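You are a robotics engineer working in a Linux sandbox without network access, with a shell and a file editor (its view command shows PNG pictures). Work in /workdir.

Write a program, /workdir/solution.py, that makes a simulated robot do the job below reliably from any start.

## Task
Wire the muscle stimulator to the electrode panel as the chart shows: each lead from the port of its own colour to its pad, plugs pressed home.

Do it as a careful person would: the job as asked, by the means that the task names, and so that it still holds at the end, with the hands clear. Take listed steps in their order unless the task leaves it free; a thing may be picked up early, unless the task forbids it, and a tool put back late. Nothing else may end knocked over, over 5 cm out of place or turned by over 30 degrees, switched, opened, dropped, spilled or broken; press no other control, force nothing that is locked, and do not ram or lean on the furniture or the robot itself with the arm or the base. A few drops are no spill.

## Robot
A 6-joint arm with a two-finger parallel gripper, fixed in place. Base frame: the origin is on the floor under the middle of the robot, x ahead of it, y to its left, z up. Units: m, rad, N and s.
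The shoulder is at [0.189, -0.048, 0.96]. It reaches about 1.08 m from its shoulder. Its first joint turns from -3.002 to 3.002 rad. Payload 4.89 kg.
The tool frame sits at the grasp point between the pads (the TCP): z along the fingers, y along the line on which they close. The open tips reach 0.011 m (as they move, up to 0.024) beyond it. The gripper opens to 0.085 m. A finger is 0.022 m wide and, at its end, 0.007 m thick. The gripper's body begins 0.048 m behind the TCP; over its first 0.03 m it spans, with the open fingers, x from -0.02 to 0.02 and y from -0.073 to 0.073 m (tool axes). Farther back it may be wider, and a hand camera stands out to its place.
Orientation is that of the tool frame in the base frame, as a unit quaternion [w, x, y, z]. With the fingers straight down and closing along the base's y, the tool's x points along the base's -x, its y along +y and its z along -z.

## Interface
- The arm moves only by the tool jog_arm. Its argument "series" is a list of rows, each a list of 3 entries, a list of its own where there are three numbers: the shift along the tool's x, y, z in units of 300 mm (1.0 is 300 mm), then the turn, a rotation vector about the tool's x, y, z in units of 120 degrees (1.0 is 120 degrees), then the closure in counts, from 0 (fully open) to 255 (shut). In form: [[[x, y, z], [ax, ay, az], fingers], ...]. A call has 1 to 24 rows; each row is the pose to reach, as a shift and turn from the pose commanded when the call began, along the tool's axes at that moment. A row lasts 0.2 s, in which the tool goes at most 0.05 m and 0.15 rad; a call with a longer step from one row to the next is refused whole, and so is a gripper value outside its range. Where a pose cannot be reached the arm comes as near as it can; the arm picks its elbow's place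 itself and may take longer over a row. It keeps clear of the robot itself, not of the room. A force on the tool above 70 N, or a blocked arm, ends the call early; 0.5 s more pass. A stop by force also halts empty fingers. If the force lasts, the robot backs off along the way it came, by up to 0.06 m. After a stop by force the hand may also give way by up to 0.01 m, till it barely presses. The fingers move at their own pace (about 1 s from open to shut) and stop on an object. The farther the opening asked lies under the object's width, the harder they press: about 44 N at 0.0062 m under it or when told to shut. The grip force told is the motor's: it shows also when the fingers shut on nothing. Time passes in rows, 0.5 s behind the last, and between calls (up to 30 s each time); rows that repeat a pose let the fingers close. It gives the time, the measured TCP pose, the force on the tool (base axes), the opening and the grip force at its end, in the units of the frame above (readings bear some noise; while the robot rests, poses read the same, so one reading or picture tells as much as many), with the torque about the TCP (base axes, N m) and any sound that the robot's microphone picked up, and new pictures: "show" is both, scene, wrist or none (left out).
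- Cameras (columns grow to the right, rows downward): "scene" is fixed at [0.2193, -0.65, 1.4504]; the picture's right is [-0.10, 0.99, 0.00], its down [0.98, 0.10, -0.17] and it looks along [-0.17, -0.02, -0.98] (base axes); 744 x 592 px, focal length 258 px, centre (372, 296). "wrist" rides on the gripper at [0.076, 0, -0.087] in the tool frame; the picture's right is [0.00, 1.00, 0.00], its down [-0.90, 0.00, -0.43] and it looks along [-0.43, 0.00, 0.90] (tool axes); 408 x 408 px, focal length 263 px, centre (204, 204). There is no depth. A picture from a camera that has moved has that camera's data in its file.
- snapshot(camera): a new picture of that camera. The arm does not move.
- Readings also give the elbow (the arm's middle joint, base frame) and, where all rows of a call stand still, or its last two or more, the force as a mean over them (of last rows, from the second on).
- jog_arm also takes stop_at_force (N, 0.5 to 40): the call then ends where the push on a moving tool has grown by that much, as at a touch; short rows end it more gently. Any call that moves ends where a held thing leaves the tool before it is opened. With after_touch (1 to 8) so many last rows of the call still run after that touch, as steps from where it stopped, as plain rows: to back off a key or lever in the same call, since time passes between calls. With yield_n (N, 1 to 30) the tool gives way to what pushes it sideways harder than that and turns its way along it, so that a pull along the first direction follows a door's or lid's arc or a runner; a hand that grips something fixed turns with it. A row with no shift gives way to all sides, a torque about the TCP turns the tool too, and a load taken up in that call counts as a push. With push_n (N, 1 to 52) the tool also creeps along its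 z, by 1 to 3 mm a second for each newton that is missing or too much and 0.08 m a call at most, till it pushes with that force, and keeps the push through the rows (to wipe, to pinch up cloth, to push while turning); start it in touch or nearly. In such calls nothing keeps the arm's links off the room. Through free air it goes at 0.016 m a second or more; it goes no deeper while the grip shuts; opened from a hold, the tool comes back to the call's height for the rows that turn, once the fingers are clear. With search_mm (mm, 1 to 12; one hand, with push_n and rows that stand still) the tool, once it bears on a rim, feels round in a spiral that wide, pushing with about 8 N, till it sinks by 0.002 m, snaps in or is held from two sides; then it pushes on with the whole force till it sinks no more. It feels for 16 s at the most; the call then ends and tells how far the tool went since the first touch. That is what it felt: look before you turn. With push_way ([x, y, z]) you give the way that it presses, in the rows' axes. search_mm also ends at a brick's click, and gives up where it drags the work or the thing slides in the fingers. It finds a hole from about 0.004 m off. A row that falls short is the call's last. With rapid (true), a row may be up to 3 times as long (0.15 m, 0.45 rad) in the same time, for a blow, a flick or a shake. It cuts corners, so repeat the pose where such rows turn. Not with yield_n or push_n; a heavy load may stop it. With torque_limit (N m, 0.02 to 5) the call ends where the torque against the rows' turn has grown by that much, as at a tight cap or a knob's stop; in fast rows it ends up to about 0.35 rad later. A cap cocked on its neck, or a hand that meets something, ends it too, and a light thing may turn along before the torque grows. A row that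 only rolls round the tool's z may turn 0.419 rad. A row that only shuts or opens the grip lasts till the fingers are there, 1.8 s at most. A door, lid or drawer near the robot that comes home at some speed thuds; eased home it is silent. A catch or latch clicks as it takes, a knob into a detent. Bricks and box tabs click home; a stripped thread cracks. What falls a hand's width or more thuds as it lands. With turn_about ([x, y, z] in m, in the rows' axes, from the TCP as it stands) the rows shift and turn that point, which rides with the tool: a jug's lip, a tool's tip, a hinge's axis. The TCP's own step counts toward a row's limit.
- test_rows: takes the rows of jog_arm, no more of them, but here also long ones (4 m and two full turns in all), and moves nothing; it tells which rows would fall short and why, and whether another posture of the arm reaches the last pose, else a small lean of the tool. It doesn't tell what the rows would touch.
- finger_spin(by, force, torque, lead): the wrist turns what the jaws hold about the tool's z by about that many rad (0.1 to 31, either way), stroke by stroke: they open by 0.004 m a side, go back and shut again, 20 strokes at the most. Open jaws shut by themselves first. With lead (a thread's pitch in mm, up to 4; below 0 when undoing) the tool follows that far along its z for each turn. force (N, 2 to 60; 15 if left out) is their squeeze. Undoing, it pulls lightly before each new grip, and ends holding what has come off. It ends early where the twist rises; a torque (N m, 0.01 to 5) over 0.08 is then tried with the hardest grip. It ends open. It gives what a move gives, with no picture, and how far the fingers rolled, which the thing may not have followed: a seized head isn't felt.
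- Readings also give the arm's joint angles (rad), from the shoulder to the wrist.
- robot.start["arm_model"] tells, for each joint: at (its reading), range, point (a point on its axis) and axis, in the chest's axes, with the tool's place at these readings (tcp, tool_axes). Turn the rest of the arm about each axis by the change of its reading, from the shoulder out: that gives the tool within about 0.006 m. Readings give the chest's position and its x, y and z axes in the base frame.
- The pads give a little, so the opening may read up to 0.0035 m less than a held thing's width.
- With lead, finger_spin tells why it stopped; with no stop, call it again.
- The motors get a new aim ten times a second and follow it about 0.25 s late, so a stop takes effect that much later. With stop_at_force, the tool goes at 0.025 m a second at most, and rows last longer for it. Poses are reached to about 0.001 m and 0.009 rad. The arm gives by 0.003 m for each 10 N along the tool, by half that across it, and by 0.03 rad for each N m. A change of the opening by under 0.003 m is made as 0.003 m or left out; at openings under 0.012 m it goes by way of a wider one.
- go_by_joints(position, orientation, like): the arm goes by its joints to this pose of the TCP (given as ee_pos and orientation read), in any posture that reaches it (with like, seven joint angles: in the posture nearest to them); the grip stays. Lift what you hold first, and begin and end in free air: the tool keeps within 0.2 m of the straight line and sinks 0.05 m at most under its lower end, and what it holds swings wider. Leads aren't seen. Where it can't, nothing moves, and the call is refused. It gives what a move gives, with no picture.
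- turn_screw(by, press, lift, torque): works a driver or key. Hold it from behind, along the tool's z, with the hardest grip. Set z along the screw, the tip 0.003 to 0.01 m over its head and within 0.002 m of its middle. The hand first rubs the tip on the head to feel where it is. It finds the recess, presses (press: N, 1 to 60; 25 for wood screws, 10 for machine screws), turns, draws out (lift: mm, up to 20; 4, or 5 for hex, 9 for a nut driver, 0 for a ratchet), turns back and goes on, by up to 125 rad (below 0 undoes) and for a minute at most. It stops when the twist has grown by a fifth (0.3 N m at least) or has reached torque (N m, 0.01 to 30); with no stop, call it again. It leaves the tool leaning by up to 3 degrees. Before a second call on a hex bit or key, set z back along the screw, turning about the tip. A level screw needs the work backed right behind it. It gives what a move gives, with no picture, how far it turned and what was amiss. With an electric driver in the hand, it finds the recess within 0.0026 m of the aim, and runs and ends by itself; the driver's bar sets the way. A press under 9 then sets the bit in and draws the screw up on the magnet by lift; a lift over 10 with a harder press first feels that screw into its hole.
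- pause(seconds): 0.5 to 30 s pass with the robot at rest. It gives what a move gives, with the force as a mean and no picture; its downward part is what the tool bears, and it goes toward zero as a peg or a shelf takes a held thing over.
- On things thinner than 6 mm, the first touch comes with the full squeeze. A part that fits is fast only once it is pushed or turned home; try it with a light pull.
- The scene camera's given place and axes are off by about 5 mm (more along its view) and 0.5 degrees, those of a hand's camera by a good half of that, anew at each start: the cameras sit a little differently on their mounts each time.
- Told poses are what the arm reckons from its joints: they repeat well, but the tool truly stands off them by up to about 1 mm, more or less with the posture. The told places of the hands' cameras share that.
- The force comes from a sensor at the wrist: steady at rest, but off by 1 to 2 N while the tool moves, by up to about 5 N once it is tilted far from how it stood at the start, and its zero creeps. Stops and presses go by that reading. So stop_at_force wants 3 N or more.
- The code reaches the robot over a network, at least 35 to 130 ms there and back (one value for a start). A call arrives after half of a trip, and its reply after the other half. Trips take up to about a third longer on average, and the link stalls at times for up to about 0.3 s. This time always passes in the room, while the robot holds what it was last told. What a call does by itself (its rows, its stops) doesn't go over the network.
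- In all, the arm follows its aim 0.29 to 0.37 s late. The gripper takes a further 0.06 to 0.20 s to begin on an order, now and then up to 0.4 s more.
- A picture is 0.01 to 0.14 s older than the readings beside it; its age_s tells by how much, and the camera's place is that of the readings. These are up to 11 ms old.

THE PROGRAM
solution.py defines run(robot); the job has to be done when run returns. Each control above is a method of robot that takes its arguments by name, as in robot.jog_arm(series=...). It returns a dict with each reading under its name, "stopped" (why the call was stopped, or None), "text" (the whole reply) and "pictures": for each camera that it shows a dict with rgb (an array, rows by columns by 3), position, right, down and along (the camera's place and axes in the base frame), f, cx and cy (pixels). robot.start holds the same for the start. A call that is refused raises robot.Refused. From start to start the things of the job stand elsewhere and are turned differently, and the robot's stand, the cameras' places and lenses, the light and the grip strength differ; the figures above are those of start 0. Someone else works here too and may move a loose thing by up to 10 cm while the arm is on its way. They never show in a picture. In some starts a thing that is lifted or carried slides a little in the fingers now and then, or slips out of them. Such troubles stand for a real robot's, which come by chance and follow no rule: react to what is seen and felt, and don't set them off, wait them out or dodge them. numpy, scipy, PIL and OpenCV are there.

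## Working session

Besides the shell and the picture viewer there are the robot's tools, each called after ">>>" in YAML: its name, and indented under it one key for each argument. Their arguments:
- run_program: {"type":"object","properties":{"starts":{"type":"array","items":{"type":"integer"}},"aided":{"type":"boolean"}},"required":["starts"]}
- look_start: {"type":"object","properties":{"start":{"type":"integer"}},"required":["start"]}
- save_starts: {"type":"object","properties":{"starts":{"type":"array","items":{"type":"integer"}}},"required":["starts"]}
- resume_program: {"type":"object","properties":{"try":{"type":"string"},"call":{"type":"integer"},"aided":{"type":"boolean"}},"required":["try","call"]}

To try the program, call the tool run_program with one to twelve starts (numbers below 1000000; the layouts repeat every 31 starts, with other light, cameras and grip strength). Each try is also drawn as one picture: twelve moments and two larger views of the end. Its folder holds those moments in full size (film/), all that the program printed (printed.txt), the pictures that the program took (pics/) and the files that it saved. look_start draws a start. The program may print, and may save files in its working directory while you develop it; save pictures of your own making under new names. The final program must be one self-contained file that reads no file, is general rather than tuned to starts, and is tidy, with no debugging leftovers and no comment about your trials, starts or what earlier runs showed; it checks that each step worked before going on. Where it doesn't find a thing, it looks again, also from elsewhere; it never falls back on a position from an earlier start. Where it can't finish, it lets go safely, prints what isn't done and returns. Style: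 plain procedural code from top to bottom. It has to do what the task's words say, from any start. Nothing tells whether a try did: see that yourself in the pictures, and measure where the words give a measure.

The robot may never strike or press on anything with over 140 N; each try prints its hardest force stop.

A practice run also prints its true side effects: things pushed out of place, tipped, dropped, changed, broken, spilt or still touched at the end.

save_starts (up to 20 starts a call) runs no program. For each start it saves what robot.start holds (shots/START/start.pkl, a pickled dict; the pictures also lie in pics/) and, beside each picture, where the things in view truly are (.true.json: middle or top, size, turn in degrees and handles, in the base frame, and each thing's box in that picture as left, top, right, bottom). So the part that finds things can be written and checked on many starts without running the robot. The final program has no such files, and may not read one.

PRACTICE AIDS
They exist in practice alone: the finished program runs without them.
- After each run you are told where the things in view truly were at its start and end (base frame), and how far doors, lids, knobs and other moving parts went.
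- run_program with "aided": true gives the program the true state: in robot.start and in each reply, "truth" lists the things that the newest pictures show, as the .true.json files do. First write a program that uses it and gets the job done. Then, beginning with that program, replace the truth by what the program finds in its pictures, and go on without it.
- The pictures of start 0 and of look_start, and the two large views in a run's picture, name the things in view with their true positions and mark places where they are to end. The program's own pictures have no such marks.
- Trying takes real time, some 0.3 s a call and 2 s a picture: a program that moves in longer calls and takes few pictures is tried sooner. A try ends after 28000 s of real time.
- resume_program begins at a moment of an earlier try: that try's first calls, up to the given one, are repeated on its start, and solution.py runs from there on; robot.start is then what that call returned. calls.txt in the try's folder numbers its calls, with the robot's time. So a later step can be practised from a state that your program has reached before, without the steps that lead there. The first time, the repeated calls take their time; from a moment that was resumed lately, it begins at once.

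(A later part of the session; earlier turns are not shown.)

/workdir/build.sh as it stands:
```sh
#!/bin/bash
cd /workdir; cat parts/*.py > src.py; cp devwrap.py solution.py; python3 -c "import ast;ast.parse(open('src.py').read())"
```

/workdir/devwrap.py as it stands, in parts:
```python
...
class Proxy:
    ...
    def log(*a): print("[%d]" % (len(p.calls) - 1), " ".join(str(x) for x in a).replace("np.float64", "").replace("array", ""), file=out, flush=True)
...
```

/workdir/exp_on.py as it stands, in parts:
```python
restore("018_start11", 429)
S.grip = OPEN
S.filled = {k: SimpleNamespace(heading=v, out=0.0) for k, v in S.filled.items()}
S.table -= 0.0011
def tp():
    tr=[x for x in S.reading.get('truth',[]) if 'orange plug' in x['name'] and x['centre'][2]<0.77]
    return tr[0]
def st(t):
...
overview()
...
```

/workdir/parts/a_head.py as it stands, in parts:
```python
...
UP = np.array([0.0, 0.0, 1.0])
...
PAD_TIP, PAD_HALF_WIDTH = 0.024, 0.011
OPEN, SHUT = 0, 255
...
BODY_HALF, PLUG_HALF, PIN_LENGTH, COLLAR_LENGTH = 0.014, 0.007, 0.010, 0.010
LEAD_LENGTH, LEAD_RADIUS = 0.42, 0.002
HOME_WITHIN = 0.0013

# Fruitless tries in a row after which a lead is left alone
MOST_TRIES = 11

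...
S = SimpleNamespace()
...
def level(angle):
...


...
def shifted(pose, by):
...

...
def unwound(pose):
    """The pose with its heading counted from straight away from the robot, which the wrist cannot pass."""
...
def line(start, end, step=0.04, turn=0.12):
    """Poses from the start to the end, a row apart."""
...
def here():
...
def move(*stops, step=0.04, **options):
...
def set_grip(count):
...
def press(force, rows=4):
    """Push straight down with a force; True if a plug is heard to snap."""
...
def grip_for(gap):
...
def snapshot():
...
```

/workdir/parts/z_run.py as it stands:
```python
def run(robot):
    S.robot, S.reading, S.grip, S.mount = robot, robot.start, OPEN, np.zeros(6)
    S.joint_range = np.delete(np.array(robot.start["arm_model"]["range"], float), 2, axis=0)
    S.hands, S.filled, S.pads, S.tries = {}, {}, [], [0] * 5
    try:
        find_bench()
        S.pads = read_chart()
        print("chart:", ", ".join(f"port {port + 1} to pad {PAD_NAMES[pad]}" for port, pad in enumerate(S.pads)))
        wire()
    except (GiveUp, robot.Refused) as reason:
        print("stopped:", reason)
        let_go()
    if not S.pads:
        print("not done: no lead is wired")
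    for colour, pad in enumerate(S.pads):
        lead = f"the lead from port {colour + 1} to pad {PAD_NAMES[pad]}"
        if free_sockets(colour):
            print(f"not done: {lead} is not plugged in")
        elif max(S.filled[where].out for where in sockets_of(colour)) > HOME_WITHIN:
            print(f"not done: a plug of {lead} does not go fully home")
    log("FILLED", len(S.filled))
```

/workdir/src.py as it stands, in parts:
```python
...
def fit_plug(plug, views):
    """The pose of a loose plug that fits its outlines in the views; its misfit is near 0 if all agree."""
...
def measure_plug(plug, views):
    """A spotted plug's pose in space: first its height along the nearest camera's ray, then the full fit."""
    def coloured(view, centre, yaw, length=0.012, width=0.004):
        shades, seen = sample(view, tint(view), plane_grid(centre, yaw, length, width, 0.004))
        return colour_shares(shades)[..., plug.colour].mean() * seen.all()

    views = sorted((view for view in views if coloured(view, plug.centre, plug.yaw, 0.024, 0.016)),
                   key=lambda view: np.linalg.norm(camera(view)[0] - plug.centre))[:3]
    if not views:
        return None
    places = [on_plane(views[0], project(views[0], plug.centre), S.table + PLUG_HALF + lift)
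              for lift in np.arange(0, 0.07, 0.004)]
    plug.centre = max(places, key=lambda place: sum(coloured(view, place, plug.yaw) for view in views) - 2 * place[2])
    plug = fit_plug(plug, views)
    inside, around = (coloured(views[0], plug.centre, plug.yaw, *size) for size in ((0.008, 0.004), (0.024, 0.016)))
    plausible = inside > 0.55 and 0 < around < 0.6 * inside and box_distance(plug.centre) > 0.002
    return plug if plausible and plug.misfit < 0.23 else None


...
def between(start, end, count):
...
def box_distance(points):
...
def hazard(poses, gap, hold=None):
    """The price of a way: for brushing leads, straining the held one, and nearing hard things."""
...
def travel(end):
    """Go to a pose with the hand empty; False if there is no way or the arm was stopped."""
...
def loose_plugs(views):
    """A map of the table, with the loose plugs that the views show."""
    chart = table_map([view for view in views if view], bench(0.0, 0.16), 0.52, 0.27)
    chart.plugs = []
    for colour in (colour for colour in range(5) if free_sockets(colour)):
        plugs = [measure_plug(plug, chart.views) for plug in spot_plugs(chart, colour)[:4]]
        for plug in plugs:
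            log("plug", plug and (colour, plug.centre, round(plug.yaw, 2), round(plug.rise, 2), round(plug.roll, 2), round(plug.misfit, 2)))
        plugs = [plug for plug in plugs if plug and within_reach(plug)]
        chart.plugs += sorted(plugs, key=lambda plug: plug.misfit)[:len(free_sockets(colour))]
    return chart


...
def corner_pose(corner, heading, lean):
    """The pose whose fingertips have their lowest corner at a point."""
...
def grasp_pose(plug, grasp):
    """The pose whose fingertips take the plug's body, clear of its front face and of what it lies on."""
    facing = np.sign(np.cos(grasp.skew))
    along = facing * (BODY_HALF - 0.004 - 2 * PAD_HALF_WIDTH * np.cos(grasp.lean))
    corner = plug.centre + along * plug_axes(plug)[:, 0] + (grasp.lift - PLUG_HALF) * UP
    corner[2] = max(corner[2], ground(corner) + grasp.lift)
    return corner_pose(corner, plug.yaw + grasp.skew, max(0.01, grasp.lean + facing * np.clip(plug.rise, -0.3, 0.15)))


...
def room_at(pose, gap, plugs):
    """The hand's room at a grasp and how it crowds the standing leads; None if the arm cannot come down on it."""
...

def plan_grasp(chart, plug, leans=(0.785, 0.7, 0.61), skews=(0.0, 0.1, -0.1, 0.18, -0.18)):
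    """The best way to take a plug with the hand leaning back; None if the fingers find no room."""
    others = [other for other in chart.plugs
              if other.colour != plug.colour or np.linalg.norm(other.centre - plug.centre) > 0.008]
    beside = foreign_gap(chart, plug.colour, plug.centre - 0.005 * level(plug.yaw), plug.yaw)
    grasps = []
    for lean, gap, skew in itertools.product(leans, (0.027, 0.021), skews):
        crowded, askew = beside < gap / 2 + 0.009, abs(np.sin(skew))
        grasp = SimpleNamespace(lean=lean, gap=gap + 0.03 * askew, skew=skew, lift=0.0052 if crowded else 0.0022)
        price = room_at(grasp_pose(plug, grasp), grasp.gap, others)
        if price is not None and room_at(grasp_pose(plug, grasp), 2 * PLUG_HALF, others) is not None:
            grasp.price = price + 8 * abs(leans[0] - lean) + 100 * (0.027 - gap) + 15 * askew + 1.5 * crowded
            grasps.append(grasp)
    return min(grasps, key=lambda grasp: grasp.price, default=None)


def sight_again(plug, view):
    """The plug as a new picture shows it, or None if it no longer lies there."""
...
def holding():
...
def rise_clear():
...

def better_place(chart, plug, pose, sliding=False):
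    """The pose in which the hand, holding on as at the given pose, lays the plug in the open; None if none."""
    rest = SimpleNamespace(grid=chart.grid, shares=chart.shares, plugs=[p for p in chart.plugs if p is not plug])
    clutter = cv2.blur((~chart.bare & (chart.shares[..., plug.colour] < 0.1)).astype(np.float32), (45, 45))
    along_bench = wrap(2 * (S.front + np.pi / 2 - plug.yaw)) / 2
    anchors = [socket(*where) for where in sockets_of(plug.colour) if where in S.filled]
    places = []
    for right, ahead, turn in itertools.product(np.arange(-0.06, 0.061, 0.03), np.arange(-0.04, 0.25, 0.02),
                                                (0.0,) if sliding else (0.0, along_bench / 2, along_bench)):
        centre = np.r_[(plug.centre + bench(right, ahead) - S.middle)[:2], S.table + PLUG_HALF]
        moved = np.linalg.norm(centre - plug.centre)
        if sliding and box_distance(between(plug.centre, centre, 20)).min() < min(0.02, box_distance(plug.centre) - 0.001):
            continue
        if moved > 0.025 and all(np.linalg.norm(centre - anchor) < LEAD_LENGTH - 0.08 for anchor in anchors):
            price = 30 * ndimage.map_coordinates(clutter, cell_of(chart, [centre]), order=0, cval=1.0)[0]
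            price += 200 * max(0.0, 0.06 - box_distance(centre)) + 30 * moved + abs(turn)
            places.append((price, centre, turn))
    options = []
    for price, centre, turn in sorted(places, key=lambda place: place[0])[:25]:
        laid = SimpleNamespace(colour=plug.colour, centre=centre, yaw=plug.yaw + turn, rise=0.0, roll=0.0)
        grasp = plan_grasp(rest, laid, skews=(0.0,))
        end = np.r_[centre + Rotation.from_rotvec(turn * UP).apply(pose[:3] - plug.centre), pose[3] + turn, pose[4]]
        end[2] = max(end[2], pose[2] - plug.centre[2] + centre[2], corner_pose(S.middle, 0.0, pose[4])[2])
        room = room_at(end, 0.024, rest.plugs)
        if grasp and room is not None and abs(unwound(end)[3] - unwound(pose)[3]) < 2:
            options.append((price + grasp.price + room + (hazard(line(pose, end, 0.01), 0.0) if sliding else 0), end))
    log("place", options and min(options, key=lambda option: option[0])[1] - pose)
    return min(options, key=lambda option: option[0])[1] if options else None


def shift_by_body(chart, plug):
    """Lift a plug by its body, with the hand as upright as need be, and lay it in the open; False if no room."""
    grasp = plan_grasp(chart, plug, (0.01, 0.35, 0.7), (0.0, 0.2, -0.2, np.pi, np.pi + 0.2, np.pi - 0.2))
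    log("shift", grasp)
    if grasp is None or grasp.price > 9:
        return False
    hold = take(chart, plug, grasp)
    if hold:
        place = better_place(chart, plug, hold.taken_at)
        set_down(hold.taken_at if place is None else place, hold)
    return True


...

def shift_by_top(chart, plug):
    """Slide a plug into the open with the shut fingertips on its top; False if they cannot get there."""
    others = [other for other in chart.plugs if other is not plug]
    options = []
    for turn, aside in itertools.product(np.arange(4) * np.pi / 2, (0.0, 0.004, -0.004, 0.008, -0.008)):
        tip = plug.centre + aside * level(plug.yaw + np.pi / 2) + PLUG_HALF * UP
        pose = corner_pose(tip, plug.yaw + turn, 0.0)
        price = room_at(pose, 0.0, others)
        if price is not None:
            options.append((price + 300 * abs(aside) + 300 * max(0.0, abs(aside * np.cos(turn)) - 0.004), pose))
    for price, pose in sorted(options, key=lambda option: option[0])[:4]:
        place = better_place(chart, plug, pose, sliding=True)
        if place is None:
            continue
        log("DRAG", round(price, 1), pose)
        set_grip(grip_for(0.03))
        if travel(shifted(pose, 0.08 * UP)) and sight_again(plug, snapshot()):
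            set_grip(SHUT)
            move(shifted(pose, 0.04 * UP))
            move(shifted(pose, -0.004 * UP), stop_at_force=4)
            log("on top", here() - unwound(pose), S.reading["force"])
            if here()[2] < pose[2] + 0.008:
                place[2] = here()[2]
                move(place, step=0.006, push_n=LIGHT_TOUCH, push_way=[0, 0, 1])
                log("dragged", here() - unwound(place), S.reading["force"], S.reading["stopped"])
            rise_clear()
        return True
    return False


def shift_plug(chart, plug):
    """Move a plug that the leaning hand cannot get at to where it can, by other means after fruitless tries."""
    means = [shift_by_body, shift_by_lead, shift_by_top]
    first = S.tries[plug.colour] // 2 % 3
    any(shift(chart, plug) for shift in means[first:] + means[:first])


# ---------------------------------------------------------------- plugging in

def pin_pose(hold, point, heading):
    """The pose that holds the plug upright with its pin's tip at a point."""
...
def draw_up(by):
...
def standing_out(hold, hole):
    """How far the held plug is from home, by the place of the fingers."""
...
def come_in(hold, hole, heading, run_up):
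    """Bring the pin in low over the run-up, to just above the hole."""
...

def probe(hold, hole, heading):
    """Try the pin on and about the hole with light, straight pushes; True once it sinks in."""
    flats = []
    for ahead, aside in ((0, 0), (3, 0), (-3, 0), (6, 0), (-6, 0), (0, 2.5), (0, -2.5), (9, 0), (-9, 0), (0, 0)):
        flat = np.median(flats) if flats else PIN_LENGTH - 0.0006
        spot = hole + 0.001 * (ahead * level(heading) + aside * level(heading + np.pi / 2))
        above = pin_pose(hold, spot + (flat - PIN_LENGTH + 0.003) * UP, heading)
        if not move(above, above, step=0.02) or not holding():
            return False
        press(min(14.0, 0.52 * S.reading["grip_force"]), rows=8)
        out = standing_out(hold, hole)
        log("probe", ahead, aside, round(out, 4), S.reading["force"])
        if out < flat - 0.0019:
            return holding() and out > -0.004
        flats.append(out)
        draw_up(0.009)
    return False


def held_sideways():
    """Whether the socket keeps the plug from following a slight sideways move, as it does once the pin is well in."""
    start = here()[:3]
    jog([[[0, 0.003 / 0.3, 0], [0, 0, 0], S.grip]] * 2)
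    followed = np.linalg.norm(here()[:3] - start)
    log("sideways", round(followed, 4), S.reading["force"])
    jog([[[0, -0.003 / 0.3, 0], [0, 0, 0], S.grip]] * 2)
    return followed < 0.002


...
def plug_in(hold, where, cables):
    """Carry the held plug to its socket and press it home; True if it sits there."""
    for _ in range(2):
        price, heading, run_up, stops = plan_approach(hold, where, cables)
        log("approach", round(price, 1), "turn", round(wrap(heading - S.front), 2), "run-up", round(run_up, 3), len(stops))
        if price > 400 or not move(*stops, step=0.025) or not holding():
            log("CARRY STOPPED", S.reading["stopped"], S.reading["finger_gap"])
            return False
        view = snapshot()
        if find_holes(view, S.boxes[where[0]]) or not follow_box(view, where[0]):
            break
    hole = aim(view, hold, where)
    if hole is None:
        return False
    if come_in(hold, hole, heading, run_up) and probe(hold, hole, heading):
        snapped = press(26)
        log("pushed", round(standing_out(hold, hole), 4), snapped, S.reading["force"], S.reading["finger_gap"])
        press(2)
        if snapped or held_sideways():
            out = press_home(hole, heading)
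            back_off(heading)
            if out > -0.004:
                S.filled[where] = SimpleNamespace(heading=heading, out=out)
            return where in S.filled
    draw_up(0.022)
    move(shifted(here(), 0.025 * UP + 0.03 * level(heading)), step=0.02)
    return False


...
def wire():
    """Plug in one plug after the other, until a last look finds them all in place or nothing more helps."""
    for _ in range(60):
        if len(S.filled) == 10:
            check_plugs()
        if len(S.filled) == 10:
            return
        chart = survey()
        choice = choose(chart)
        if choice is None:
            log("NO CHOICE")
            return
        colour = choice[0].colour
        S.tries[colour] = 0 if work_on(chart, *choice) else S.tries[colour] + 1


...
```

```bash
cd /workdir && rm exp_on.py && cat > ed.py <<'E'
def sub(p, *pairs):
    p='/workdir/parts/'+p; s=open(p).read()
    for a,b in pairs:
        assert s.count(a)==1,(p,a,s.count(a))
        s=s.replace(a,b)
    open(p,'w').write(s)
def cut(p,a,b,new=''):
    p='/workdir/parts/'+p; s=open(p).read(); i=s.index(a); j=s.index(b,i); open(p,'w').write(s[:i]+new+s[j:])
E
python3 - <<'E'
from ed import *
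P='e_work.py'
sub(P,
 ('def better_place(chart, plug, pose, sliding=False):','def better_place(chart, plug, pose):'),
 ('(0.0,) if sliding else (0.0, along_bench / 2, along_bench)','(0.0, along_bench / 2, along_bench)'),
 ('''        if sliding and box_distance(between(plug.centre, centre, 20)).min() < min(0.02, box_distance(plug.centre) - 0.001):
            continue
''',''),
 (' + room + (hazard(line(pose, end, 0.01), 0.0) if sliding else 0), end))',' + room, end))'),
 ('''    along = facing * (BODY_HALF - 0.004 - 2 * PAD_HALF_WIDTH * np.cos(grasp.lean))
''','''    along = facing * (BODY_HALF - 0.004 - 2 * PAD_HALF_WIDTH * np.cos(grasp.lean)) + grasp.along
'''),
 ('def plan_grasp(chart, plug, leans=(0.785, 0.7, 0.61), skews','def plan_grasp(chart, plug, styles=((0.785, 0), (0.7, 0), (0.61, 0)), skews'),
 ('"""The best way to take a plug with the hand leaning back; None if the fingers find no room."""',
  '"""The best way to take a plug, of the styles (lean, shift towards the pin); None if the fingers find no room."""'),
 ('for lean, gap, skew in itertools.product(leans, (0.027, 0.021), skews):','for (lean, along), gap, skew in itertools.product(styles, (0.027, 0.021), skews):'),
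 ('grasp = SimpleNamespace(lean=lean, gap=gap + 0.03 * askew, skew=skew, lift=0.0052 if crowded else 0.0022)',
  'grasp = SimpleNamespace(lean=lean, along=along, gap=gap + 0.03 * askew, skew=skew,\n                                lift=0.0052 if crowded else 0.0022)'),
 ('''            grasp.price = price + 8 * abs(leans[0] - lean) + 100 * (0.027 - gap) + 15 * askew + 1.5 * crowded
''','''            price += 8 * abs(styles[0][0] - lean) + 150 * abs(along) + 100 * (0.027 - gap)
            grasp.price = price + 15 * askew + 1.5 * crowded
'''),
 ('''    grasp = plan_grasp(chart, plug, (0.01, 0.35, 0.7), (0.0, 0.2, -0.2, np.pi, np.pi + 0.2, np.pi - 0.2))
''','''    styles = (0.01, 0), (0.01, 0.014), (0.01, -0.014), (0.35, 0), (0.7, 0)
    grasp = plan_grasp(chart, plug, styles, (0.0, 0.2, -0.2, np.pi, np.pi + 0.2, np.pi - 0.2))
'''),
)
cut(P,'def shift_by_top(','def shift_plug(','''def shift_by_top(chart, plug):
    """Slide a plug slowly towards the open with the shut fingertips on its top; False if they cannot get there."""
    def crowding(way):
        path = plug.centre + np.outer([0.01, 0.02, 0.035], level(way))
        near = sum(np.clip(0.04 - np.linalg.norm(path - other.centre, axis=1), 0, None) for other in others)
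        price = 300 * (near + 2 * np.clip(0.05 - box_distance(path), 0, None)).sum() + 3 * abs(np.sin(way - plug.yaw))
        return price + hazard(line(pose, shifted(pose, path[-1] - plug.centre), 0.01), 0.0)

    others = [other for other in chart.plugs if other is not plug]
    options = []
    for turn, aside in itertools.product(np.arange(4) * np.pi / 2, (0.0, 0.004, -0.004, 0.008, -0.008)):
        tip = plug.centre + aside * level(plug.yaw + np.pi / 2) + PLUG_HALF * UP
        pose = corner_pose(tip, plug.yaw + turn, 0.0)
        price = room_at(pose, 0.0, others)
        if price is not None:
            options.append((price + 300 * abs(aside) + 600 * max(0.0, abs(aside * np.cos(turn)) - 0.004), pose))
    if not options:
        return False
    pose = min(options, key=lambda option: option[0])[1]
    way = min(np.arange(0, 2 * np.pi, 0.3), key=crowding)
    log("DRAG", pose, round(way, 2))
    set_grip(grip_for(0.03))
    if not travel(shifted(pose, 0.08 * UP)) or sight_again(plug, snapshot()) is None:
        return True
    set_grip(SHUT)
    move(shifted(pose, 0.04 * UP))
    move(shifted(pose, -0.004 * UP), stop_at_force=4)
    touched = here()[2]
    for _ in range(5):
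        if abs(touched - pose[2]) > 0.008 or abs(here()[2] - touched) > 0.002:
            break
        move(shifted(here(), 0.007 * level(way)), step=0.0015, push_n=4, push_way=[0, 0, 1])
        log("dragged", here() - unwound(pose), S.reading["force"], S.reading["stopped"])
    rise_clear()
    return True


''')
sub(P,('    for _ in range(60):','    for _ in range(MOST_ROUNDS):'))
sub('a_head.py',('''# Fruitless tries in a row after which a lead is left alone
MOST_TRIES = 11''','''# Fruitless tries in a row after which a lead is left alone, and tries in all
MOST_TRIES, MOST_ROUNDS = 7, 22'''))
E
./build.sh; python3 -m pyflakes src.py 2>/dev/null | grep -v "'log'" | head
```

```text
(no output)
```

>>> run_program:
  starts: [0,4,6,9,11,12]
  aided: true

```text
start 0: the program ran to its end; ended at 672 s after 397 calls; force stops 0; side effects: none; picture: runs/024_start0/film.png
truly, at the start (base frame, m): blue lead middle [0.328, -0.389, 0.743]; blue plug middle [0.359, -0.169, 0.747], turned -127.0 degrees; blue plug middle [0.275, -0.608, 0.747], turned -154.0 degrees; yellow lead middle [0.349, -0.573, 0.743]; yellow plug middle [0.282, -0.351, 0.747], turned -90.0 degrees; yellow plug middle [0.403, -0.798, 0.747], turned -19.0 degrees; green lead middle [0.318, -0.471, 0.745]; green plug middle [0.31, -0.241, 0.747], turned -51.0 degrees; green plug middle [0.341, -0.701, 0.747], turned -57.0 degrees; orange lead middle [0.394, -0.477, 0.743]; orange plug middle [0.393, -0.245, 0.747], turned -108.0 degrees; orange plug middle [0.395, -0.708, 0.747], turned -93.0 degrees; red lead middle [0.435, -0.485, 0.743]; red plug middle [0.435, -0.253, 0.747], turned -98.0 degrees; red plug middle [0.435, -0.717, 0.747], turned -106.0 degrees
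truly, at the end (base frame, m): blue lead middle [0.559, -0.567, 0.851]; blue plug middle [0.502, -0.722, 0.786], turned -179.0 degrees; yellow lead middle [0.621, -0.457, 0.861]; yellow plug middle [0.58, -0.565, 0.786], turned -145.0 degrees; green lead middle [0.572, -0.427, 0.839]; green plug middle [0.522, -0.266, 0.799], turned 0.0 degrees; green plug middle [0.518, -0.558, 0.787], turned 176.0 degrees; orange lead middle [0.607, -0.584, 0.84]; orange plug middle [0.54, -0.441, 0.799], turned 0.0 degrees; orange plug middle [0.564, -0.728, 0.787], turned -179.0 degrees; red lead middle [0.557, -0.483, 0.824]; red plug middle [0.541, -0.643, 0.786], turned -180.0 degrees; back electrode panel middle [0.541, -0.638, 0.756], turned -96.0 degrees; green mailer left inner wall middle [0.391, -0.886, 0.741], turned to 0.0 degrees (shut 90.0, open 0.0); wiring chart middle [0.765, -0.556, 0.873], turned -95.0 degrees; muscle stimulator middle [0.539, -0.353, 0.762], turned -84.0 degrees
truly, parts that move: green mailer left inner wall turns from 90 (shut) to 0 (open) degrees: 0 at the start, 0 to 0 on the way, 0 at the end

start 4: the program ran to its end; ended at 693 s after 413 calls; force stops 0; side effects: none; picture: runs/024_start4/film.png
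truly, at the start (base frame, m): blue lead middle [0.552, -0.38, 0.743]; blue plug middle [0.784, -0.37, 0.747], turned -156.0 degrees; blue plug middle [0.321, -0.39, 0.747], turned 161.0 degrees; yellow lead middle [0.621, -0.441, 0.743]; yellow plug middle [0.853, -0.456, 0.747], turned 177.0 degrees; yellow plug middle [0.39, -0.428, 0.747], turned 178.0 degrees; green lead middle [0.549, -0.458, 0.743]; green plug middle [0.781, -0.46, 0.747], turned -164.0 degrees; green plug middle [0.317, -0.458, 0.747], turned 158.0 degrees; orange lead middle [0.55, -0.49, 0.743]; orange plug middle [0.782, -0.49, 0.747], turned 164.0 degrees; orange plug middle [0.318, -0.49, 0.747], turned -179.0 degrees; red lead middle [0.55, -0.525, 0.743]; red plug middle [0.782, -0.525, 0.747], turned 175.0 degrees; red plug middle [0.318, -0.525, 0.747], turned 166.0 degrees
truly, at the end (base frame, m): blue lead middle [0.474, -0.637, 0.856]; blue plug middle [0.65, -0.628, 0.799], turned -103.0 degrees; blue plug middle [0.323, -0.579, 0.786], turned 77.0 degrees; yellow lead middle [0.568, -0.713, 0.852]; yellow plug middle [0.689, -0.649, 0.799], turned -102.0 degrees; yellow plug middle [0.487, -0.642, 0.786], turned 88.0 degrees; green lead middle [0.615, -0.63, 0.837]; green plug middle [0.766, -0.691, 0.799], turned -103.0 degrees; green plug middle [0.487, -0.58, 0.786], turned -12.0 degrees; orange lead middle [0.463, -0.678, 0.85]; orange plug middle [0.612, -0.607, 0.799], turned -103.0 degrees; orange plug middle [0.323, -0.642, 0.786], turned 78.0 degrees; red lead middle [0.55, -0.675, 0.854]; red plug middle [0.728, -0.67, 0.799], turned -103.0 degrees; red plug middle [0.405, -0.61, 0.786], turned -12.0 degrees; back electrode panel middle [0.41, -0.61, 0.756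], turned 180.0 degrees
truly, parts that move: green mailer left inner wall turns from 90 (shut) to 0 (open) degrees: 0 at the start, 0 to 0 on the way, 0 at the end

start 6: the program ran to its end; ended at 827 s after 490 calls; force stops 0; side effects: none; picture: runs/024_start6/film.png
truly, at the start (base frame, m): blue lead middle [0.663, -0.422, 0.743]; blue plug middle [0.893, -0.449, 0.747], turned -161.0 degrees; blue plug middle [0.433, -0.393, 0.747], turned 173.0 degrees; yellow lead middle [0.528, -0.403, 0.743]; yellow plug middle [0.76, -0.399, 0.747], turned 147.0 degrees; yellow plug middle [0.297, -0.407, 0.747], turned 172.0 degrees; green lead middle [0.574, -0.443, 0.744]; green plug middle [0.804, -0.414, 0.747], turned -119.0 degrees; green plug middle [0.343, -0.457, 0.747], turned -3.0 degrees; orange lead middle [0.564, -0.479, 0.743]; orange plug middle [0.796, -0.47, 0.747], turned 162.0 degrees; orange plug middle [0.332, -0.489, 0.747], turned -180.0 degrees; red lead middle [0.499, -0.523, 0.743]; red plug middle [0.73, -0.528, 0.747], turned 171.0 degrees; red plug middle [0.267, -0.518, 0.747], turned 163.0 degrees; green mailer left back ear middle [0.085, -0.578, 0.741], turned to 0.0 degrees (shut 90.0, open 0.0)
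truly, at the end (base frame, m): blue lead middle [0.495, -0.662, 0.828]; blue plug middle [0.648, -0.607, 0.799], turned -86.0 degrees; blue plug middle [0.33, -0.621, 0.786], turned 179.0 degrees; yellow lead middle [0.561, -0.626, 0.826]; yellow plug middle [0.692, -0.602, 0.799], turned -84.0 degrees; yellow plug middle [0.496, -0.677, 0.786], turned 130.0 degrees; green lead middle [0.624, -0.619, 0.825]; green plug middle [0.779, -0.592, 0.8], turned -86.0 degrees; green plug middle [0.494, -0.615, 0.787], turned 91.0 degrees; orange lead middle [0.476, -0.698, 0.817]; orange plug middle [0.604, -0.611, 0.799], turned -85.0 degrees; orange plug middle [0.332, -0.683, 0.786], turned 95.0 degrees; red lead middle [0.571, -0.64, 0.825]; red plug middle [0.412, -0.649, 0.786], turned 95.0 degrees; back electrode panel middle [0.418, -0.649, 0.756], turned -178.0 degrees; green mailer left inner wall middle [0.164, -0.491, 0.741], turned to 0.0 degrees (shut 90.0, open 0.0)
truly, parts that move: green mailer left back ear turns from 90 (shut) to 0 (open) degrees: 0 at the start, 0 to 0 on the way, 0 at the end; green mailer left inner wall turns from 90 (shut) to 0 (open) degrees: 0 at the start, 0 to 0 on the way, 0 at the end

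start 9: the program ran to its end; ended at 674 s after 425 calls; force stops 0; side effects: none; picture: runs/024_start9/film.png
truly, at the start (base frame, m): blue lead middle [0.567, -0.355, 0.743]; blue plug middle [0.799, -0.363, 0.747], turned -160.0 degrees; blue plug middle [0.336, -0.347, 0.747], turned 157.0 degrees; yellow lead middle [0.43, -0.376, 0.743]; yellow plug middle [0.662, -0.379, 0.747], turned 159.0 degrees; yellow plug middle [0.199, -0.372, 0.747], turned 177.0 degrees; green lead middle [0.594, -0.437, 0.743]; green plug middle [0.822, -0.41, 0.747], turned -145.0 degrees; green plug middle [0.367, -0.455, 0.747], turned -118.0 degrees; orange lead middle [0.51, -0.452, 0.744]; orange plug middle [0.735, -0.432, 0.747], turned 121.0 degrees; orange plug middle [0.28, -0.445, 0.747], turned -143.0 degrees; red lead middle [0.5, -0.475, 0.743]; red plug middle [0.732, -0.475, 0.747], turned 149.0 degrees; red plug middle [0.268, -0.475, 0.747], turned 157.0 degrees; muscle stimulator middle [0.639, -0.555, 0.762], turned -175.0 degrees
truly, at the end (base frame, m): blue lead middle [0.429, -0.584, 0.857]; blue plug middle [0.594, -0.551, 0.799], turned -89.0 degrees; blue plug middle [0.28, -0.537, 0.786], turned 91.0 degrees; yellow lead middle [0.522, -0.619, 0.822]; yellow plug middle [0.638, -0.547, 0.799], turned -89.0 degrees; yellow plug middle [0.438, -0.612, 0.786], turned 103.0 degrees; green lead middle [0.579, -0.602, 0.848]; green plug middle [0.726, -0.54, 0.799], turned -89.0 degrees; green plug middle [0.443, -0.55, 0.786], turned 92.0 degrees; orange lead middle [0.421, -0.631, 0.852]; orange plug middle [0.55, -0.555, 0.799], turned -88.0 degrees; orange plug middle [0.274, -0.599, 0.786], turned 92.0 degrees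; red lead middle [0.518, -0.602, 0.854]; red plug middle [0.682, -0.544, 0.799], turned -89.0 degrees; red plug middle [0.359, -0.575, 0.786], turned 80.0 degrees; back electrode panel middle [0.364, -0.575, 0.756], turned 175.0 degrees

start 11: the program ran to its end; ended at 787 s after 473 calls; force stops 0; side effects: none; picture: runs/024_start11/film.png
truly, at the start (base frame, m): blue lead middle [0.576, -0.27, 0.743]; blue plug middle [0.808, -0.262, 0.747], turned -156.0 degrees; blue plug middle [0.344, -0.277, 0.747], turned 160.0 degrees; yellow lead middle [0.544, -0.316, 0.743]; yellow plug middle [0.776, -0.321, 0.747], turned 159.0 degrees; yellow plug middle [0.312, -0.31, 0.747], turned 177.0 degrees; green lead middle [0.552, -0.352, 0.743]; green plug middle [0.784, -0.357, 0.747], turned -152.0 degrees; green plug middle [0.321, -0.348, 0.747], turned 167.0 degrees; orange lead middle [0.468, -0.406, 0.744]; orange plug middle [0.691, -0.377, 0.747], turned -120.0 degrees; orange plug middle [0.245, -0.453, 0.747], turned -131.0 degrees; red lead middle [0.583, -0.42, 0.743]; red plug middle [0.815, -0.42, 0.747], turned 178.0 degrees; red plug middle [0.352, -0.418, 0.747], turned 131.0 degrees
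truly, at the end (base frame, m): blue lead middle [0.479, -0.55, 0.857]; blue plug middle [0.653, -0.541, 0.8], turned -101.0 degrees; blue plug middle [0.333, -0.487, 0.786], turned 78.0 degrees; yellow lead middle [0.573, -0.622, 0.85]; yellow plug middle [0.693, -0.558, 0.799], turned -100.0 degrees; yellow plug middle [0.497, -0.549, 0.787], turned 90.0 degrees; green lead middle [0.634, -0.534, 0.827]; green plug middle [0.774, -0.593, 0.799], turned -101.0 degrees; green plug middle [0.497, -0.487, 0.787], turned 80.0 degrees; orange lead middle [0.466, -0.592, 0.855]; orange plug middle [0.612, -0.523, 0.8], turned -102.0 degrees; orange plug middle [0.334, -0.549, 0.786], turned 79.0 degrees; red lead middle [0.557, -0.583, 0.853]; red plug middle [0.733, -0.576, 0.8], turned -102.0 degrees; red plug middle [0.415, -0.518, 0.786], turned -12.0 degrees; back electrode panel middle [0.421, -0.518, 0.756], turned -180.0 degrees
truly, parts that move: green mailer left inner wall turns from 90 (shut) to 0 (open) degrees: 0 at the start, 0 to 0 on the way, 0 at the end

start 12: the program ran to its end; ended at 696 s after 422 calls; force stops 0; side effects: none; picture: runs/024_start12/film.png
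truly, at the start (base frame, m): blue lead middle [0.549, -0.319, 0.743]; blue plug middle [0.781, -0.318, 0.747], turned -158.0 degrees; blue plug middle [0.318, -0.32, 0.747], turned 159.0 degrees; yellow lead middle [0.433, -0.39, 0.744]; yellow plug middle [0.643, -0.469, 0.748], turned -127.0 degrees; yellow plug middle [0.204, -0.371, 0.747], turned 90.0 degrees; green lead middle [0.526, -0.386, 0.743]; green plug middle [0.757, -0.379, 0.747], turned -169.0 degrees; green plug middle [0.294, -0.393, 0.747], turned 170.0 degrees; orange lead middle [0.49, -0.436, 0.743]; orange plug middle [0.722, -0.438, 0.747], turned 158.0 degrees; orange plug middle [0.258, -0.434, 0.747], turned 177.0 degrees; red lead middle [0.569, -0.482, 0.743]; red plug middle [0.8, -0.497, 0.747], turned 179.0 degrees; red plug middle [0.337, -0.467, 0.747], turned 160.0 degrees; back electrode panel middle [0.344, -0.595, 0.756], turned -176.0 degrees
truly, at the end (base frame, m): blue lead middle [0.416, -0.597, 0.855]; blue plug middle [0.584, -0.552, 0.799], turned -84.0 degrees; blue plug middle [0.255, -0.57, 0.786], turned 96.0 degrees; yellow lead middle [0.501, -0.582, 0.806]; yellow plug middle [0.628, -0.548, 0.799], turned -80.0 degrees; yellow plug middle [0.422, -0.621, 0.786], turned 96.0 degrees; green lead middle [0.559, -0.556, 0.827]; green plug middle [0.716, -0.541, 0.799], turned -85.0 degrees; green plug middle [0.418, -0.559, 0.786], turned 96.0 degrees; orange lead middle [0.397, -0.629, 0.827]; orange plug middle [0.54, -0.555, 0.799], turned -85.0 degrees; orange plug middle [0.259, -0.632, 0.786], turned 96.0 degrees; red lead middle [0.507, -0.606, 0.852]; red plug middle [0.672, -0.545, 0.799], turned -84.0 degrees; red plug middle [0.339, -0.595,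 0.786], turned 96.0 degrees; back electrode panel middle [0.344, -0.595, 0.756], turned -176.0 degrees
truly, parts that move: green mailer left inner wall turns from 90 (shut) to 0 (open) degrees: 0 at the start, 0 to 0 on the way, 0 at the end
```

```bash
cd /workdir; python3 res.py 024 | cut -c1-700; grep -h -e '] felt' -e '] mount' runs/024*/log.txt | cut -c1-120
```

```text
024_start0 [397] real time 1031 cpu 47 | grip ['43.9'] | run-ups ['0.03', '0.015', '0.02'] | extra probes 0 | home -0.0..0.5
024_start4 [413] real time 940 cpu 59 | grip ['32.0'] | run-ups [] | extra probes 0 | home -0.0..0.4
     39:shift 39:pinch  [411] check (0, 4) 0.0025 0.3 False
024_start6 [490] real time 1244 cpu 57 | grip ['26.0'] | run-ups ['0.035', '0.03'] | extra probes 18 | home -0.4..0.3
     74:shift 137:shift 304:sideways [490] check (1, 3) -0.002 0.35 False
024_start9 [425] real time 962 cpu 54 | grip ['26.0'] | run-ups ['0.015'] | extra probes 0 | home -0.4..0.1
     69:shift 72:GONE 332:shift 332:pinch  [423] check (0, 0) 0.005 0.21 False
024_start11 [473] real time 1143 cpu 59 | grip ['22.8'] | run-ups [] | extra probes 11 | home 0.0..0.9
     58:sideways 73:shift 105:FAILED 201:FLATTENED
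024_start12 [422] real time 998 cpu 49 | grip ['43.6'] | run-ups ['0.025'] | extra probes 0 | home -0.1..0.7
     70:shift 70:pinch  106:sideways 148:sideways 184:sideways 330:sideways 370:sideways 405:sideways [420] check (0, 2) 0.006 0.19 False
[18] mount [-0.0019 -0.0006 -0.0001 -0.0013  0.0017  0.0012] 0.7397292347012536 0.09224524719939586
[23] felt 0.7394 [0.9, 1.3, 5.5]
[28] felt 0.7397 [1.0, 3.1, 8.1]
[30] mount [-0.0019 -0.0008  0.     -0.0014  0.0017  0.0012] 0.7395123875920657 0.09710774658907738
[16] mount [ 0.0038 -0.0008  0.0028  0.0029  0.0054  0.0017] 0.7408396459596129 0.14950965746429087
[21] felt 0.74 [-2.9, -1.7, 7.8]
[26] felt 0.7402 [-3.4, -1.7, 7.2]
[28] mount [ 0.0038 -0.0013  0.0033  0.0026  0.0057  0.0008] 0.7400867220043078 0.17883036734445393
[14] mount [-0.0034  0.0006 -0.0039 -0.0012 -0.0015  0.    ] 0.7397452216642313 0.08187660842076168
[19] felt 0.7398 [-1.7, 0.3, 6.4]
[24] felt 0.74 [-2.4, -0.6, 6.0]
[26] mount [-0.0034  0.0007 -0.004  -0.0011 -0.0015  0.    ] 0.7398465548636461 0.08153042387320115
[16] mount [ 0.0007 -0.0007 -0.0034  0.0005 -0.0009 -0.0016] 0.7406689957765075 0.07365064432325652
[21] felt 0.74 [0.5, 2.0, 6.2]
[26] felt 0.7402 [0.4, 2.6, 6.9]
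[28] mount [ 0.0007 -0.001  -0.003   0.0004 -0.0009 -0.0017] 0.7400656348823477 0.10370848350308308
[16] mount [ 0.0007 -0.0011 -0.008   0.0007 -0.0039 -0.0037] 0.7377800204136252 0.15928972144536424
[21] felt 0.7416 [0.3, -1.4, 5.9]
[26] felt 0.7411 [-0.3, -1.2, 5.8]
[28] mount [ 0.0009  0.0011 -0.0107  0.0014 -0.0053 -0.0006] 0.7412288991998328 0.3931092091880429
[14] mount [-0.0004 -0.0006  0.0005  0.0001  0.0017  0.0002] 0.7400430926355145 0.13130165893982168
[19] felt 0.7399 [-0.3, 1.3, 6.4]
[24] felt 0.7397 [-0.3, 2.2, 7.1]
[26] mount [-0.0004 -0.0008  0.0007 -0.      0.0017  0.0002] 0.7397646737297722 0.13672056431714152
```

```bash
cd /workdir && F='-e ] probe -e ] hover -e pushed -e sideways -e FAILED -e GONE -e ] approach'; for s in 6 11 12; do echo == $s; grep -e '] probe' -e '] hover' -e pushed -e sideways -e FAILED -e GONE -e FLATT runs/024_start$s/log.txt | cut -c1-100 | awk '{printf "%s%s", ($2=="hover"?"\n":" | "), $0}' | sed 's/\[[-0-9., ]*,[-0-9., ]*\]//g; s/  */ /g'; echo; done;  awk -F'[][]' '$2>=60 && $2<=90' runs/024_start9/log.txt | grep -v -e '] box' -e 'plug None' | cut -c1-150
```

```text
== 6

[52] hover [-0.0014 -0.0001 0. ] slide 0.0 0.13 [-0.004 0. 0.0241] | [55] probe 0 0 0.0107 | [58] probe 3 0 0.0069 | [59] pushed 0.0014 True 0.0136
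[105] hover [-0.0003 -0.0002 0. ] slide 0.0015 0.12 [-0.0057 0. 0.027 ] | [108] probe 0 0 0.0129 | [111] probe 3 0 0.0124 | [114] probe -3 0 0.0125 | [117] probe 6 0 0.0088 | [118] pushed 0.0031 True 0.0136
[175] hover [-0.0015 0.0009 0. ] slide 0.0 0.17 [-0.0035 0. 0.0246] | [178] probe 0 0 0.0106 | [181] probe 3 0 0.0064 | [182] pushed 0.0011 True 0.0136
[212] hover [-0.0009 0.0008 0. ] slide 0.0015 0.13 [-0.0028 0. 0.0249] | [215] probe 0 0 0.0124 | [218] probe 3 0 0.0125 | [221] probe -3 0 0.0122 | [224] probe 6 0 0.0091 | [225] pushed 0.0031 True 0.0136
[259] hover [-0.0015 0.0019 0. ] slide 0.0005 0.14 [-0.0061 0. 0.0264] | [262] probe 0 0 0.0107 | [265] probe 3 0 0.0064 | [266] pushed 0.0011 True 0.0136
[295] hover [-0.0012 0.0017 0. ] slide 0.002 0.15 [-0.0031 0. 0.0256] | [298] probe 0 0 0.0115 | [301] probe 3 0 0.0077 | [302] pushed 0.006 False 0.0136 | [304] sideways 0.0004 
[338] hover [-0.0018 0.0001 0. ] slide 0.0005 0.13 [-0.003 0. 0.0241] | [342] probe 0 0 0.0105 | [345] probe 3 0 0.0067 | [346] pushed 0.0013 True 0.0136
[375] hover [-0.0009 0. 0. ] slide 0.0005 0.15 [-0.0057 0. 0.0267] | [378] probe 0 0 0.0123 | [381] probe 3 0 0.0122 | [384] probe -3 0 0.0118 | [387] probe 6 0 0.0083 | [388] pushed 0.0027 True 0.0136
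[422] hover [-0.0018 0.0003 0. ] slide 0.0 0.16 [-0.0036 0. 0.0249] | [425] probe 0 0 0.0107 | [428] probe 3 0 0.0068 | [429] pushed 0.0013 True 0.0136
[459] hover [0.0008 0.0008 0. ] slide 0.0015 0.13 [-0.0028 0. 0.0246] | [463] probe 0 0 0.0123 | [466] probe 3 0 0.0125 | [469] probe -3 0 0.0122 | [472] probe 6 0 0.0083 | [473] pushed 0.003 True 0.0136
== 11

[52] hover [0.0003 0.0002 0. ] slide 0.0005 0.15 [-0.0052 0. 0.0263] | [55] probe 0 0 0.007 | [56] pushed 0.0049 False 0.0136 | [58] sideways 0.0008 
[105] hover [-0.0003 0.0006 0. ] slide 0.0045 0.29 [-0.0037 0. 0.0296] | [105] FAILED
[128] hover [-0.0002 0.0002 0. ] slide 0.002 0.17 [-0.0045 0. 0.0284] | [131] probe 0 0 0.0073 | [132] pushed 0.0008 True 0.0136
[166] hover [0.0001 0.0005 0. ] slide 0.001 0.16 [-0.004 0. 0.0245] | [169] probe 0 0 0.0102 | [172] probe 3 0 0.0072 | [173] pushed 0.0004 True 0.0136 | [201] FLATTENED 0.0136 -0.0017
[204] hover [ 0.0001 -0.0001 0. ] slide 0.001 0.13 [-0.0046 0. 0.0256] | [207] probe 0 0 0.0072 | [208] pushed 0.0015 True 0.0136
[242] hover [0.0002 0.0005 0. ] slide 0.0005 0.13 [-0.0038 0. 0.0252] | [245] probe 0 0 0.0074 | [246] pushed 0.0016 True 0.0136
[275] hover [-0.0003 -0.0001 0. ] slide 0.0015 0.14 [-0.0032 0. 0.0246] | [278] probe 0 0 0.0106 | [281] probe 3 0 0.0071 | [282] pushed 0.0019 True 0.0136
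[316] hover [-0.0003 0.0002 0. ] slide 0.0005 0.16 [-0.0034 0. 0.0251] | [319] probe 0 0 0.0066 | [320] pushed 0.0009 True 0.0136
[351] hover [-0.0001 -0.0002 0. ] slide 0.0015 0.16 [-0.0036 0. 0.0249] | [354] probe 0 0 0.0075 | [355] pushed 0.002 True 0.0136
[389] hover False slide 0.0015 0.16 [-0.003 0. 0.0241] | [392] probe 0 0 0.01 | [395] probe 3 0 0.0065 | [396] pushed 0.0008 True 0.0136
[425] hover [ 0.0002 -0.0013 0. ] slide 0.0015 0.16 [-0.0012 0. 0.0248] | [428] probe 0 0 0.0096 | [431] probe 3 0 0.0081 | [434] probe -3 0 0.0121 | [437] probe 6 0 0.0122 | [440] probe -6 0 0.0117 | [443] probe 0 2.5 0.012 | [446] probe 0 -2.5 0.0116 | [449] probe 9 0 0.0117 | [452] probe -9 0 0.0116 | [455] probe 0 0 0.0093 | [456] pushed 0.0029 True 0.0136
== 12

[51] hover [0.0001 0.0001 0. ] slide 0.0015 0.16 [-0.0062 0. 0.027 ] | [54] probe 0 0 0.0055 | [55] pushed 0.0012 True 0.014
[100] hover [-0. -0.0003 0. ] slide -0.0005 0.12 [-0.003 0. 0.025] | [103] probe 0 0 0.0 | [104] pushed -0.0001 False 0.0137 | [106] sideways 0.0004 
[141] hover [-0.0001 0.0004 0. ] slide 0.0025 0.16 [-0.0027 0. 0.0262] | [145] probe 0 0 0.0007 | [146] pushed 0.0006 False 0.0137 | [148] sideways 0.0003 
[178] hover [-0.0002 -0.0005 0. ] slide 0.0005 0.15 [-0.0035 0. 0.024 ] | [181] probe 0 0 0.0012 | [182] pushed 0.0005 False 0.0137 | [184] sideways 0.0003 
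[219] hover [0. 0.0003 0. ] slide 0.0015 0.17 [-0.0036 0. 0.0251] | [222] probe 0 0 0.0053 | [223] pushed 0.0012 True 0.0137
[252] hover [ 0.0001 -0.0002 0. ] slide 0.0 0.14 [-0.0031 0. 0.0242] | [255] probe 0 0 0.0038 | [256] pushed 0.0 True 0.0137
[290] hover [-0. -0.0005 0. ] slide 0.001 0.19 [-0.0017 0. 0.0248] | [293] probe 0 0 0.0055 | [294] pushed 0.0016 True 0.0137
[324] hover [ 0.0001 -0.0001 0. ] slide 0.0 0.13 [-0.004 0. 0.0249] | [327] probe 0 0 0.0 | [328] pushed -0.0001 False 0.0137 | [330] sideways 0.0004 
[364] hover [-0. -0.0001 0. ] slide 0.002 0.19 [-0.0025 0. 0.0248] | [367] probe 0 0 0.0008 | [368] pushed 0.0006 False 0.0137 | [370] sideways 0.0004 
[399] hover [-0.0001 -0.0007 0. ] slide -0.0005 0.18 [-0.0029 0. 0.0242] | [402] probe 0 0 -0.0001 | [403] pushed -0.0001 False 0.0137 | [405] sideways 0.0004 
[60] collar 0.0077 [0.1, 0.6, 1.5]
[61] loaded -0.0004 False [-4.1, 3.1, 29.6] 0.0077
[62] home -0.0002 [-0.7, 1.4, 7.4] 0.0077
[69] plug (0, ([ 0.3676, -0.4562,  0.7487]), (2.94), (-0.04), (0.0), (0.15))
[69] plug (0, ([ 0.819 , -0.4102,  0.747 ]), (0.03), (0.0), (-0.01), (0.11))
[69] plug (1, ([ 0.2693, -0.475 ,  0.7475]), (-3.13), (-0.01), (0.05), (0.08))
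[69] plug (1, ([ 0.7288, -0.4749,  0.7484]), (0.03), (0.04), (0.04), (0.09))
[69] plug (2, ([ 0.1995, -0.3721,  0.7468]), (3.12), (-0.0), (-0.1), (0.11))
[69] plug (2, ([ 0.6599, -0.3785,  0.747 ]), (0.01), (0.0), (0.07), (0.1))
[69] plug (3, ([ 0.3364, -0.3464,  0.7474]), (3.07), (-0.0), (-0.25), (0.1))
[69] plug (3, ([ 0.7964, -0.3631,  0.7475]), (-0.01), (0.0), (0.1), (0.12))
[69] plug (4, ([ 0.2847, -0.4447,  0.7479]), (-3.1), (-0.01), (0.01), (0.1))
[69] plug (4, ([ 0.5179, -0.6296,  0.7512]), (-2.7), (0.24), (0.15), (0.09))
[69] lead 0 hidden 1.15
[69] option 0 9.6 namespace(lean=0.785, along=0, gap=(0.027), skew=0.0, lift=0.0022, price=(0.0))
[69] lead 1 hidden 0.15
[69] option 1 -1.9 None
[69] lead 2 hidden 0.05
[69] option 2 -8.7 namespace(lean=0.785, along=0, gap=(0.027), skew=0.0, lift=0.0052, price=(1.5))
[69] lead 3 hidden 0.05
[69] option 3 -1.2 namespace(lean=0.785, along=0, gap=(0.027), skew=0.0, lift=0.0022, price=(0.0))
[69] option 4 -110.6 None
[69] CHOICE 4 (1, 1) None
[69] shift namespace(lean=0.01, along=0, gap=(0.027000000000000003), skew=3.141592653589793, lift=0.0022, price=(1.7314808889102993))
[72] PLUG HAS GONE
[78] plug (0, ([ 0.8185, -0.4106,  0.7472]), (0.03), (0.0), (-0.01), (0.11))
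[78] plug (1, ([ 0.269 , -0.4754,  0.7469]), (-3.16), (-0.0), (0.06), (0.08))
[78] plug (1, ([ 0.7289, -0.4751,  0.7481]), (0.02), (0.02), (0.07), (0.09))
[78] plug (2, ([ 0.1994, -0.3723,  0.747 ]), (-3.17), (0.0), (-0.1), (0.1))
[78] plug (2, ([ 0.6601, -0.3787,  0.7469]), (0.02), (0.0), (0.04), (0.09))
[78] plug (3, ([ 0.3363, -0.3466,  0.7469]), (3.1), (-0.0), (-0.2), (0.09))
[78] plug (3, ([ 0.7964, -0.3635,  0.7477]), (-0.02), (0.01), (0.11), (0.12))
[78] plug (4, ([ 0.2904, -0.4427,  0.7479]), (2.98), (-0.02), (-0.07), (0.1))
[78] lead 0 hidden 1.5
[78] option 0 14.9 namespace(lean=0.785, along=0, gap=(0.027), skew=0.0, lift=0.0022, price=(0.0))
[78] lead 1 hidden 6.05
[78] option 1 36.2 None
[78] lead 2 hidden 0.05
[78] option 2 -8.7 namespace(lean=0.785, along=0, gap=(0.027), skew=0.0, lift=0.0052, price=(1.5))
[78] lead 3 hidden 0.05
[78] option 3 -1.2 namespace(lean=0.785, along=0, gap=(0.027), skew=0.0, lift=0.0022, price=(0.0))
[78] option 4 -110.6 namespace(lean=0.785, along=0, gap=(0.021), skew=0.0, lift=0.0022, price=(0.5999999999999999))
[78] CHOICE 4 (1, 1) (0.785, (0.021), 0.0, 0.0022, (0.6))
[81] refit [ 0.2898 -0.4428  0.7468] 2.983 0.0 -0.02 0.09 2
[84] refit [ 0.2901 -0.4429  0.7468] 2.993 -0.0 -0.02 0.1 3
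[87] gap 0.0136 25.6 [-1.2, 1.5, 0.9]
[87] seat [-0.0036 -0.      0.0239] 0.78
[88] approach 0.3 turn 0.0 run-up 0.0 2
```

```bash
cd /workdir && python3 - <<'E'
from ed import *
P='e_work.py'
cut(P,'def probe(','def held_sideways','''def probe(hold, hole, heading):
    """Try the pin on and about the hole with light, straight pushes; how far ahead it sank in, or None."""
    offsets = [(0, 0), (3, 0), (-3, 0), (6, 0), (-6, 0), (1.5, 2.5), (1.5, -2.5), (-1.5, 2.5), (-1.5, -2.5), (9, 0), (-9, 0)]
    felt, flat = {}, PIN_LENGTH - 0.0003
    for _ in range(len(offsets) + 2):
        deep = [offset for offset in felt if felt[offset] < flat - SUNK]
        if not deep and not offsets:
            break
        ahead, aside = offset = min(deep, key=felt.get) if deep else offsets.pop(0)
        spot = hole + 0.001 * (ahead * level(heading) + aside * level(heading + np.pi / 2))
        above = pin_pose(hold, spot + (max(flat, PIN_LENGTH) - PIN_LENGTH + 0.003) * UP, heading)
        if not move(above, above, step=0.02) or not holding():
            break
        press(min(14.0, 0.52 * S.reading["grip_force"]), rows=8)
        felt[offset] = standing_out(hold, hole)
        log("probe", ahead, aside, round(felt[offset], 4), S.reading["force"])
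        if felt[offset] < flat - SUNK:
            return 0.001 * ahead if holding() and felt[offset] > -0.004 else None
        flat = sorted(felt.values())[-2:][0]
        draw_up(0.009)
    return None


''')
sub(P,('''    if come_in(hold, hole, heading, run_up) and probe(hold, hole, heading):
        snapped = press(26)''','''    spot = hole + S.habit[where[0]] * level(heading)
    ahead = probe(hold, spot, heading) if come_in(hold, spot, heading, run_up) else None
    if ahead is not None:
        snapped = press(26)'''),
('''        if snapped or held_sideways():
''','''        if snapped or held_sideways():
            S.habit[where[0]] += 0.4 * ahead
'''),
('key=lambda plug: plug.misfit)[:len','key=lambda plug: plug.doubt)[:len'))
sub('a_head.py',('HOME_WITHIN = 0.0013','SUNK, HOME_WITHIN = 0.002, 0.0013'))
sub('z_run.py',('S.hands, S.filled, S.pads, S.tries = {}, {}, [], [0] * 5','S.hands, S.filled, S.pads, S.tries, S.habit = {}, {}, [], [0] * 5, [0.0, 0.0]'))
sub('c_plugs.py',('''    plug = fit_plug(plug, views)
    inside,''','''    score, plug = plug.score, fit_plug(plug, views)
    plug.doubt = plug.misfit - 0.2 * score + 0.1 * ((plug.centre - S.middle) @ level(S.front) < 0)
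    inside,'''))
sub(P,('''            log("plug", plug and (''','''            if plug: log("plug", ('''))
E
./build.sh; python3 -m pyflakes src.py 2>/dev/null | grep -v "'log'" | head
```

```text
(no output)
```

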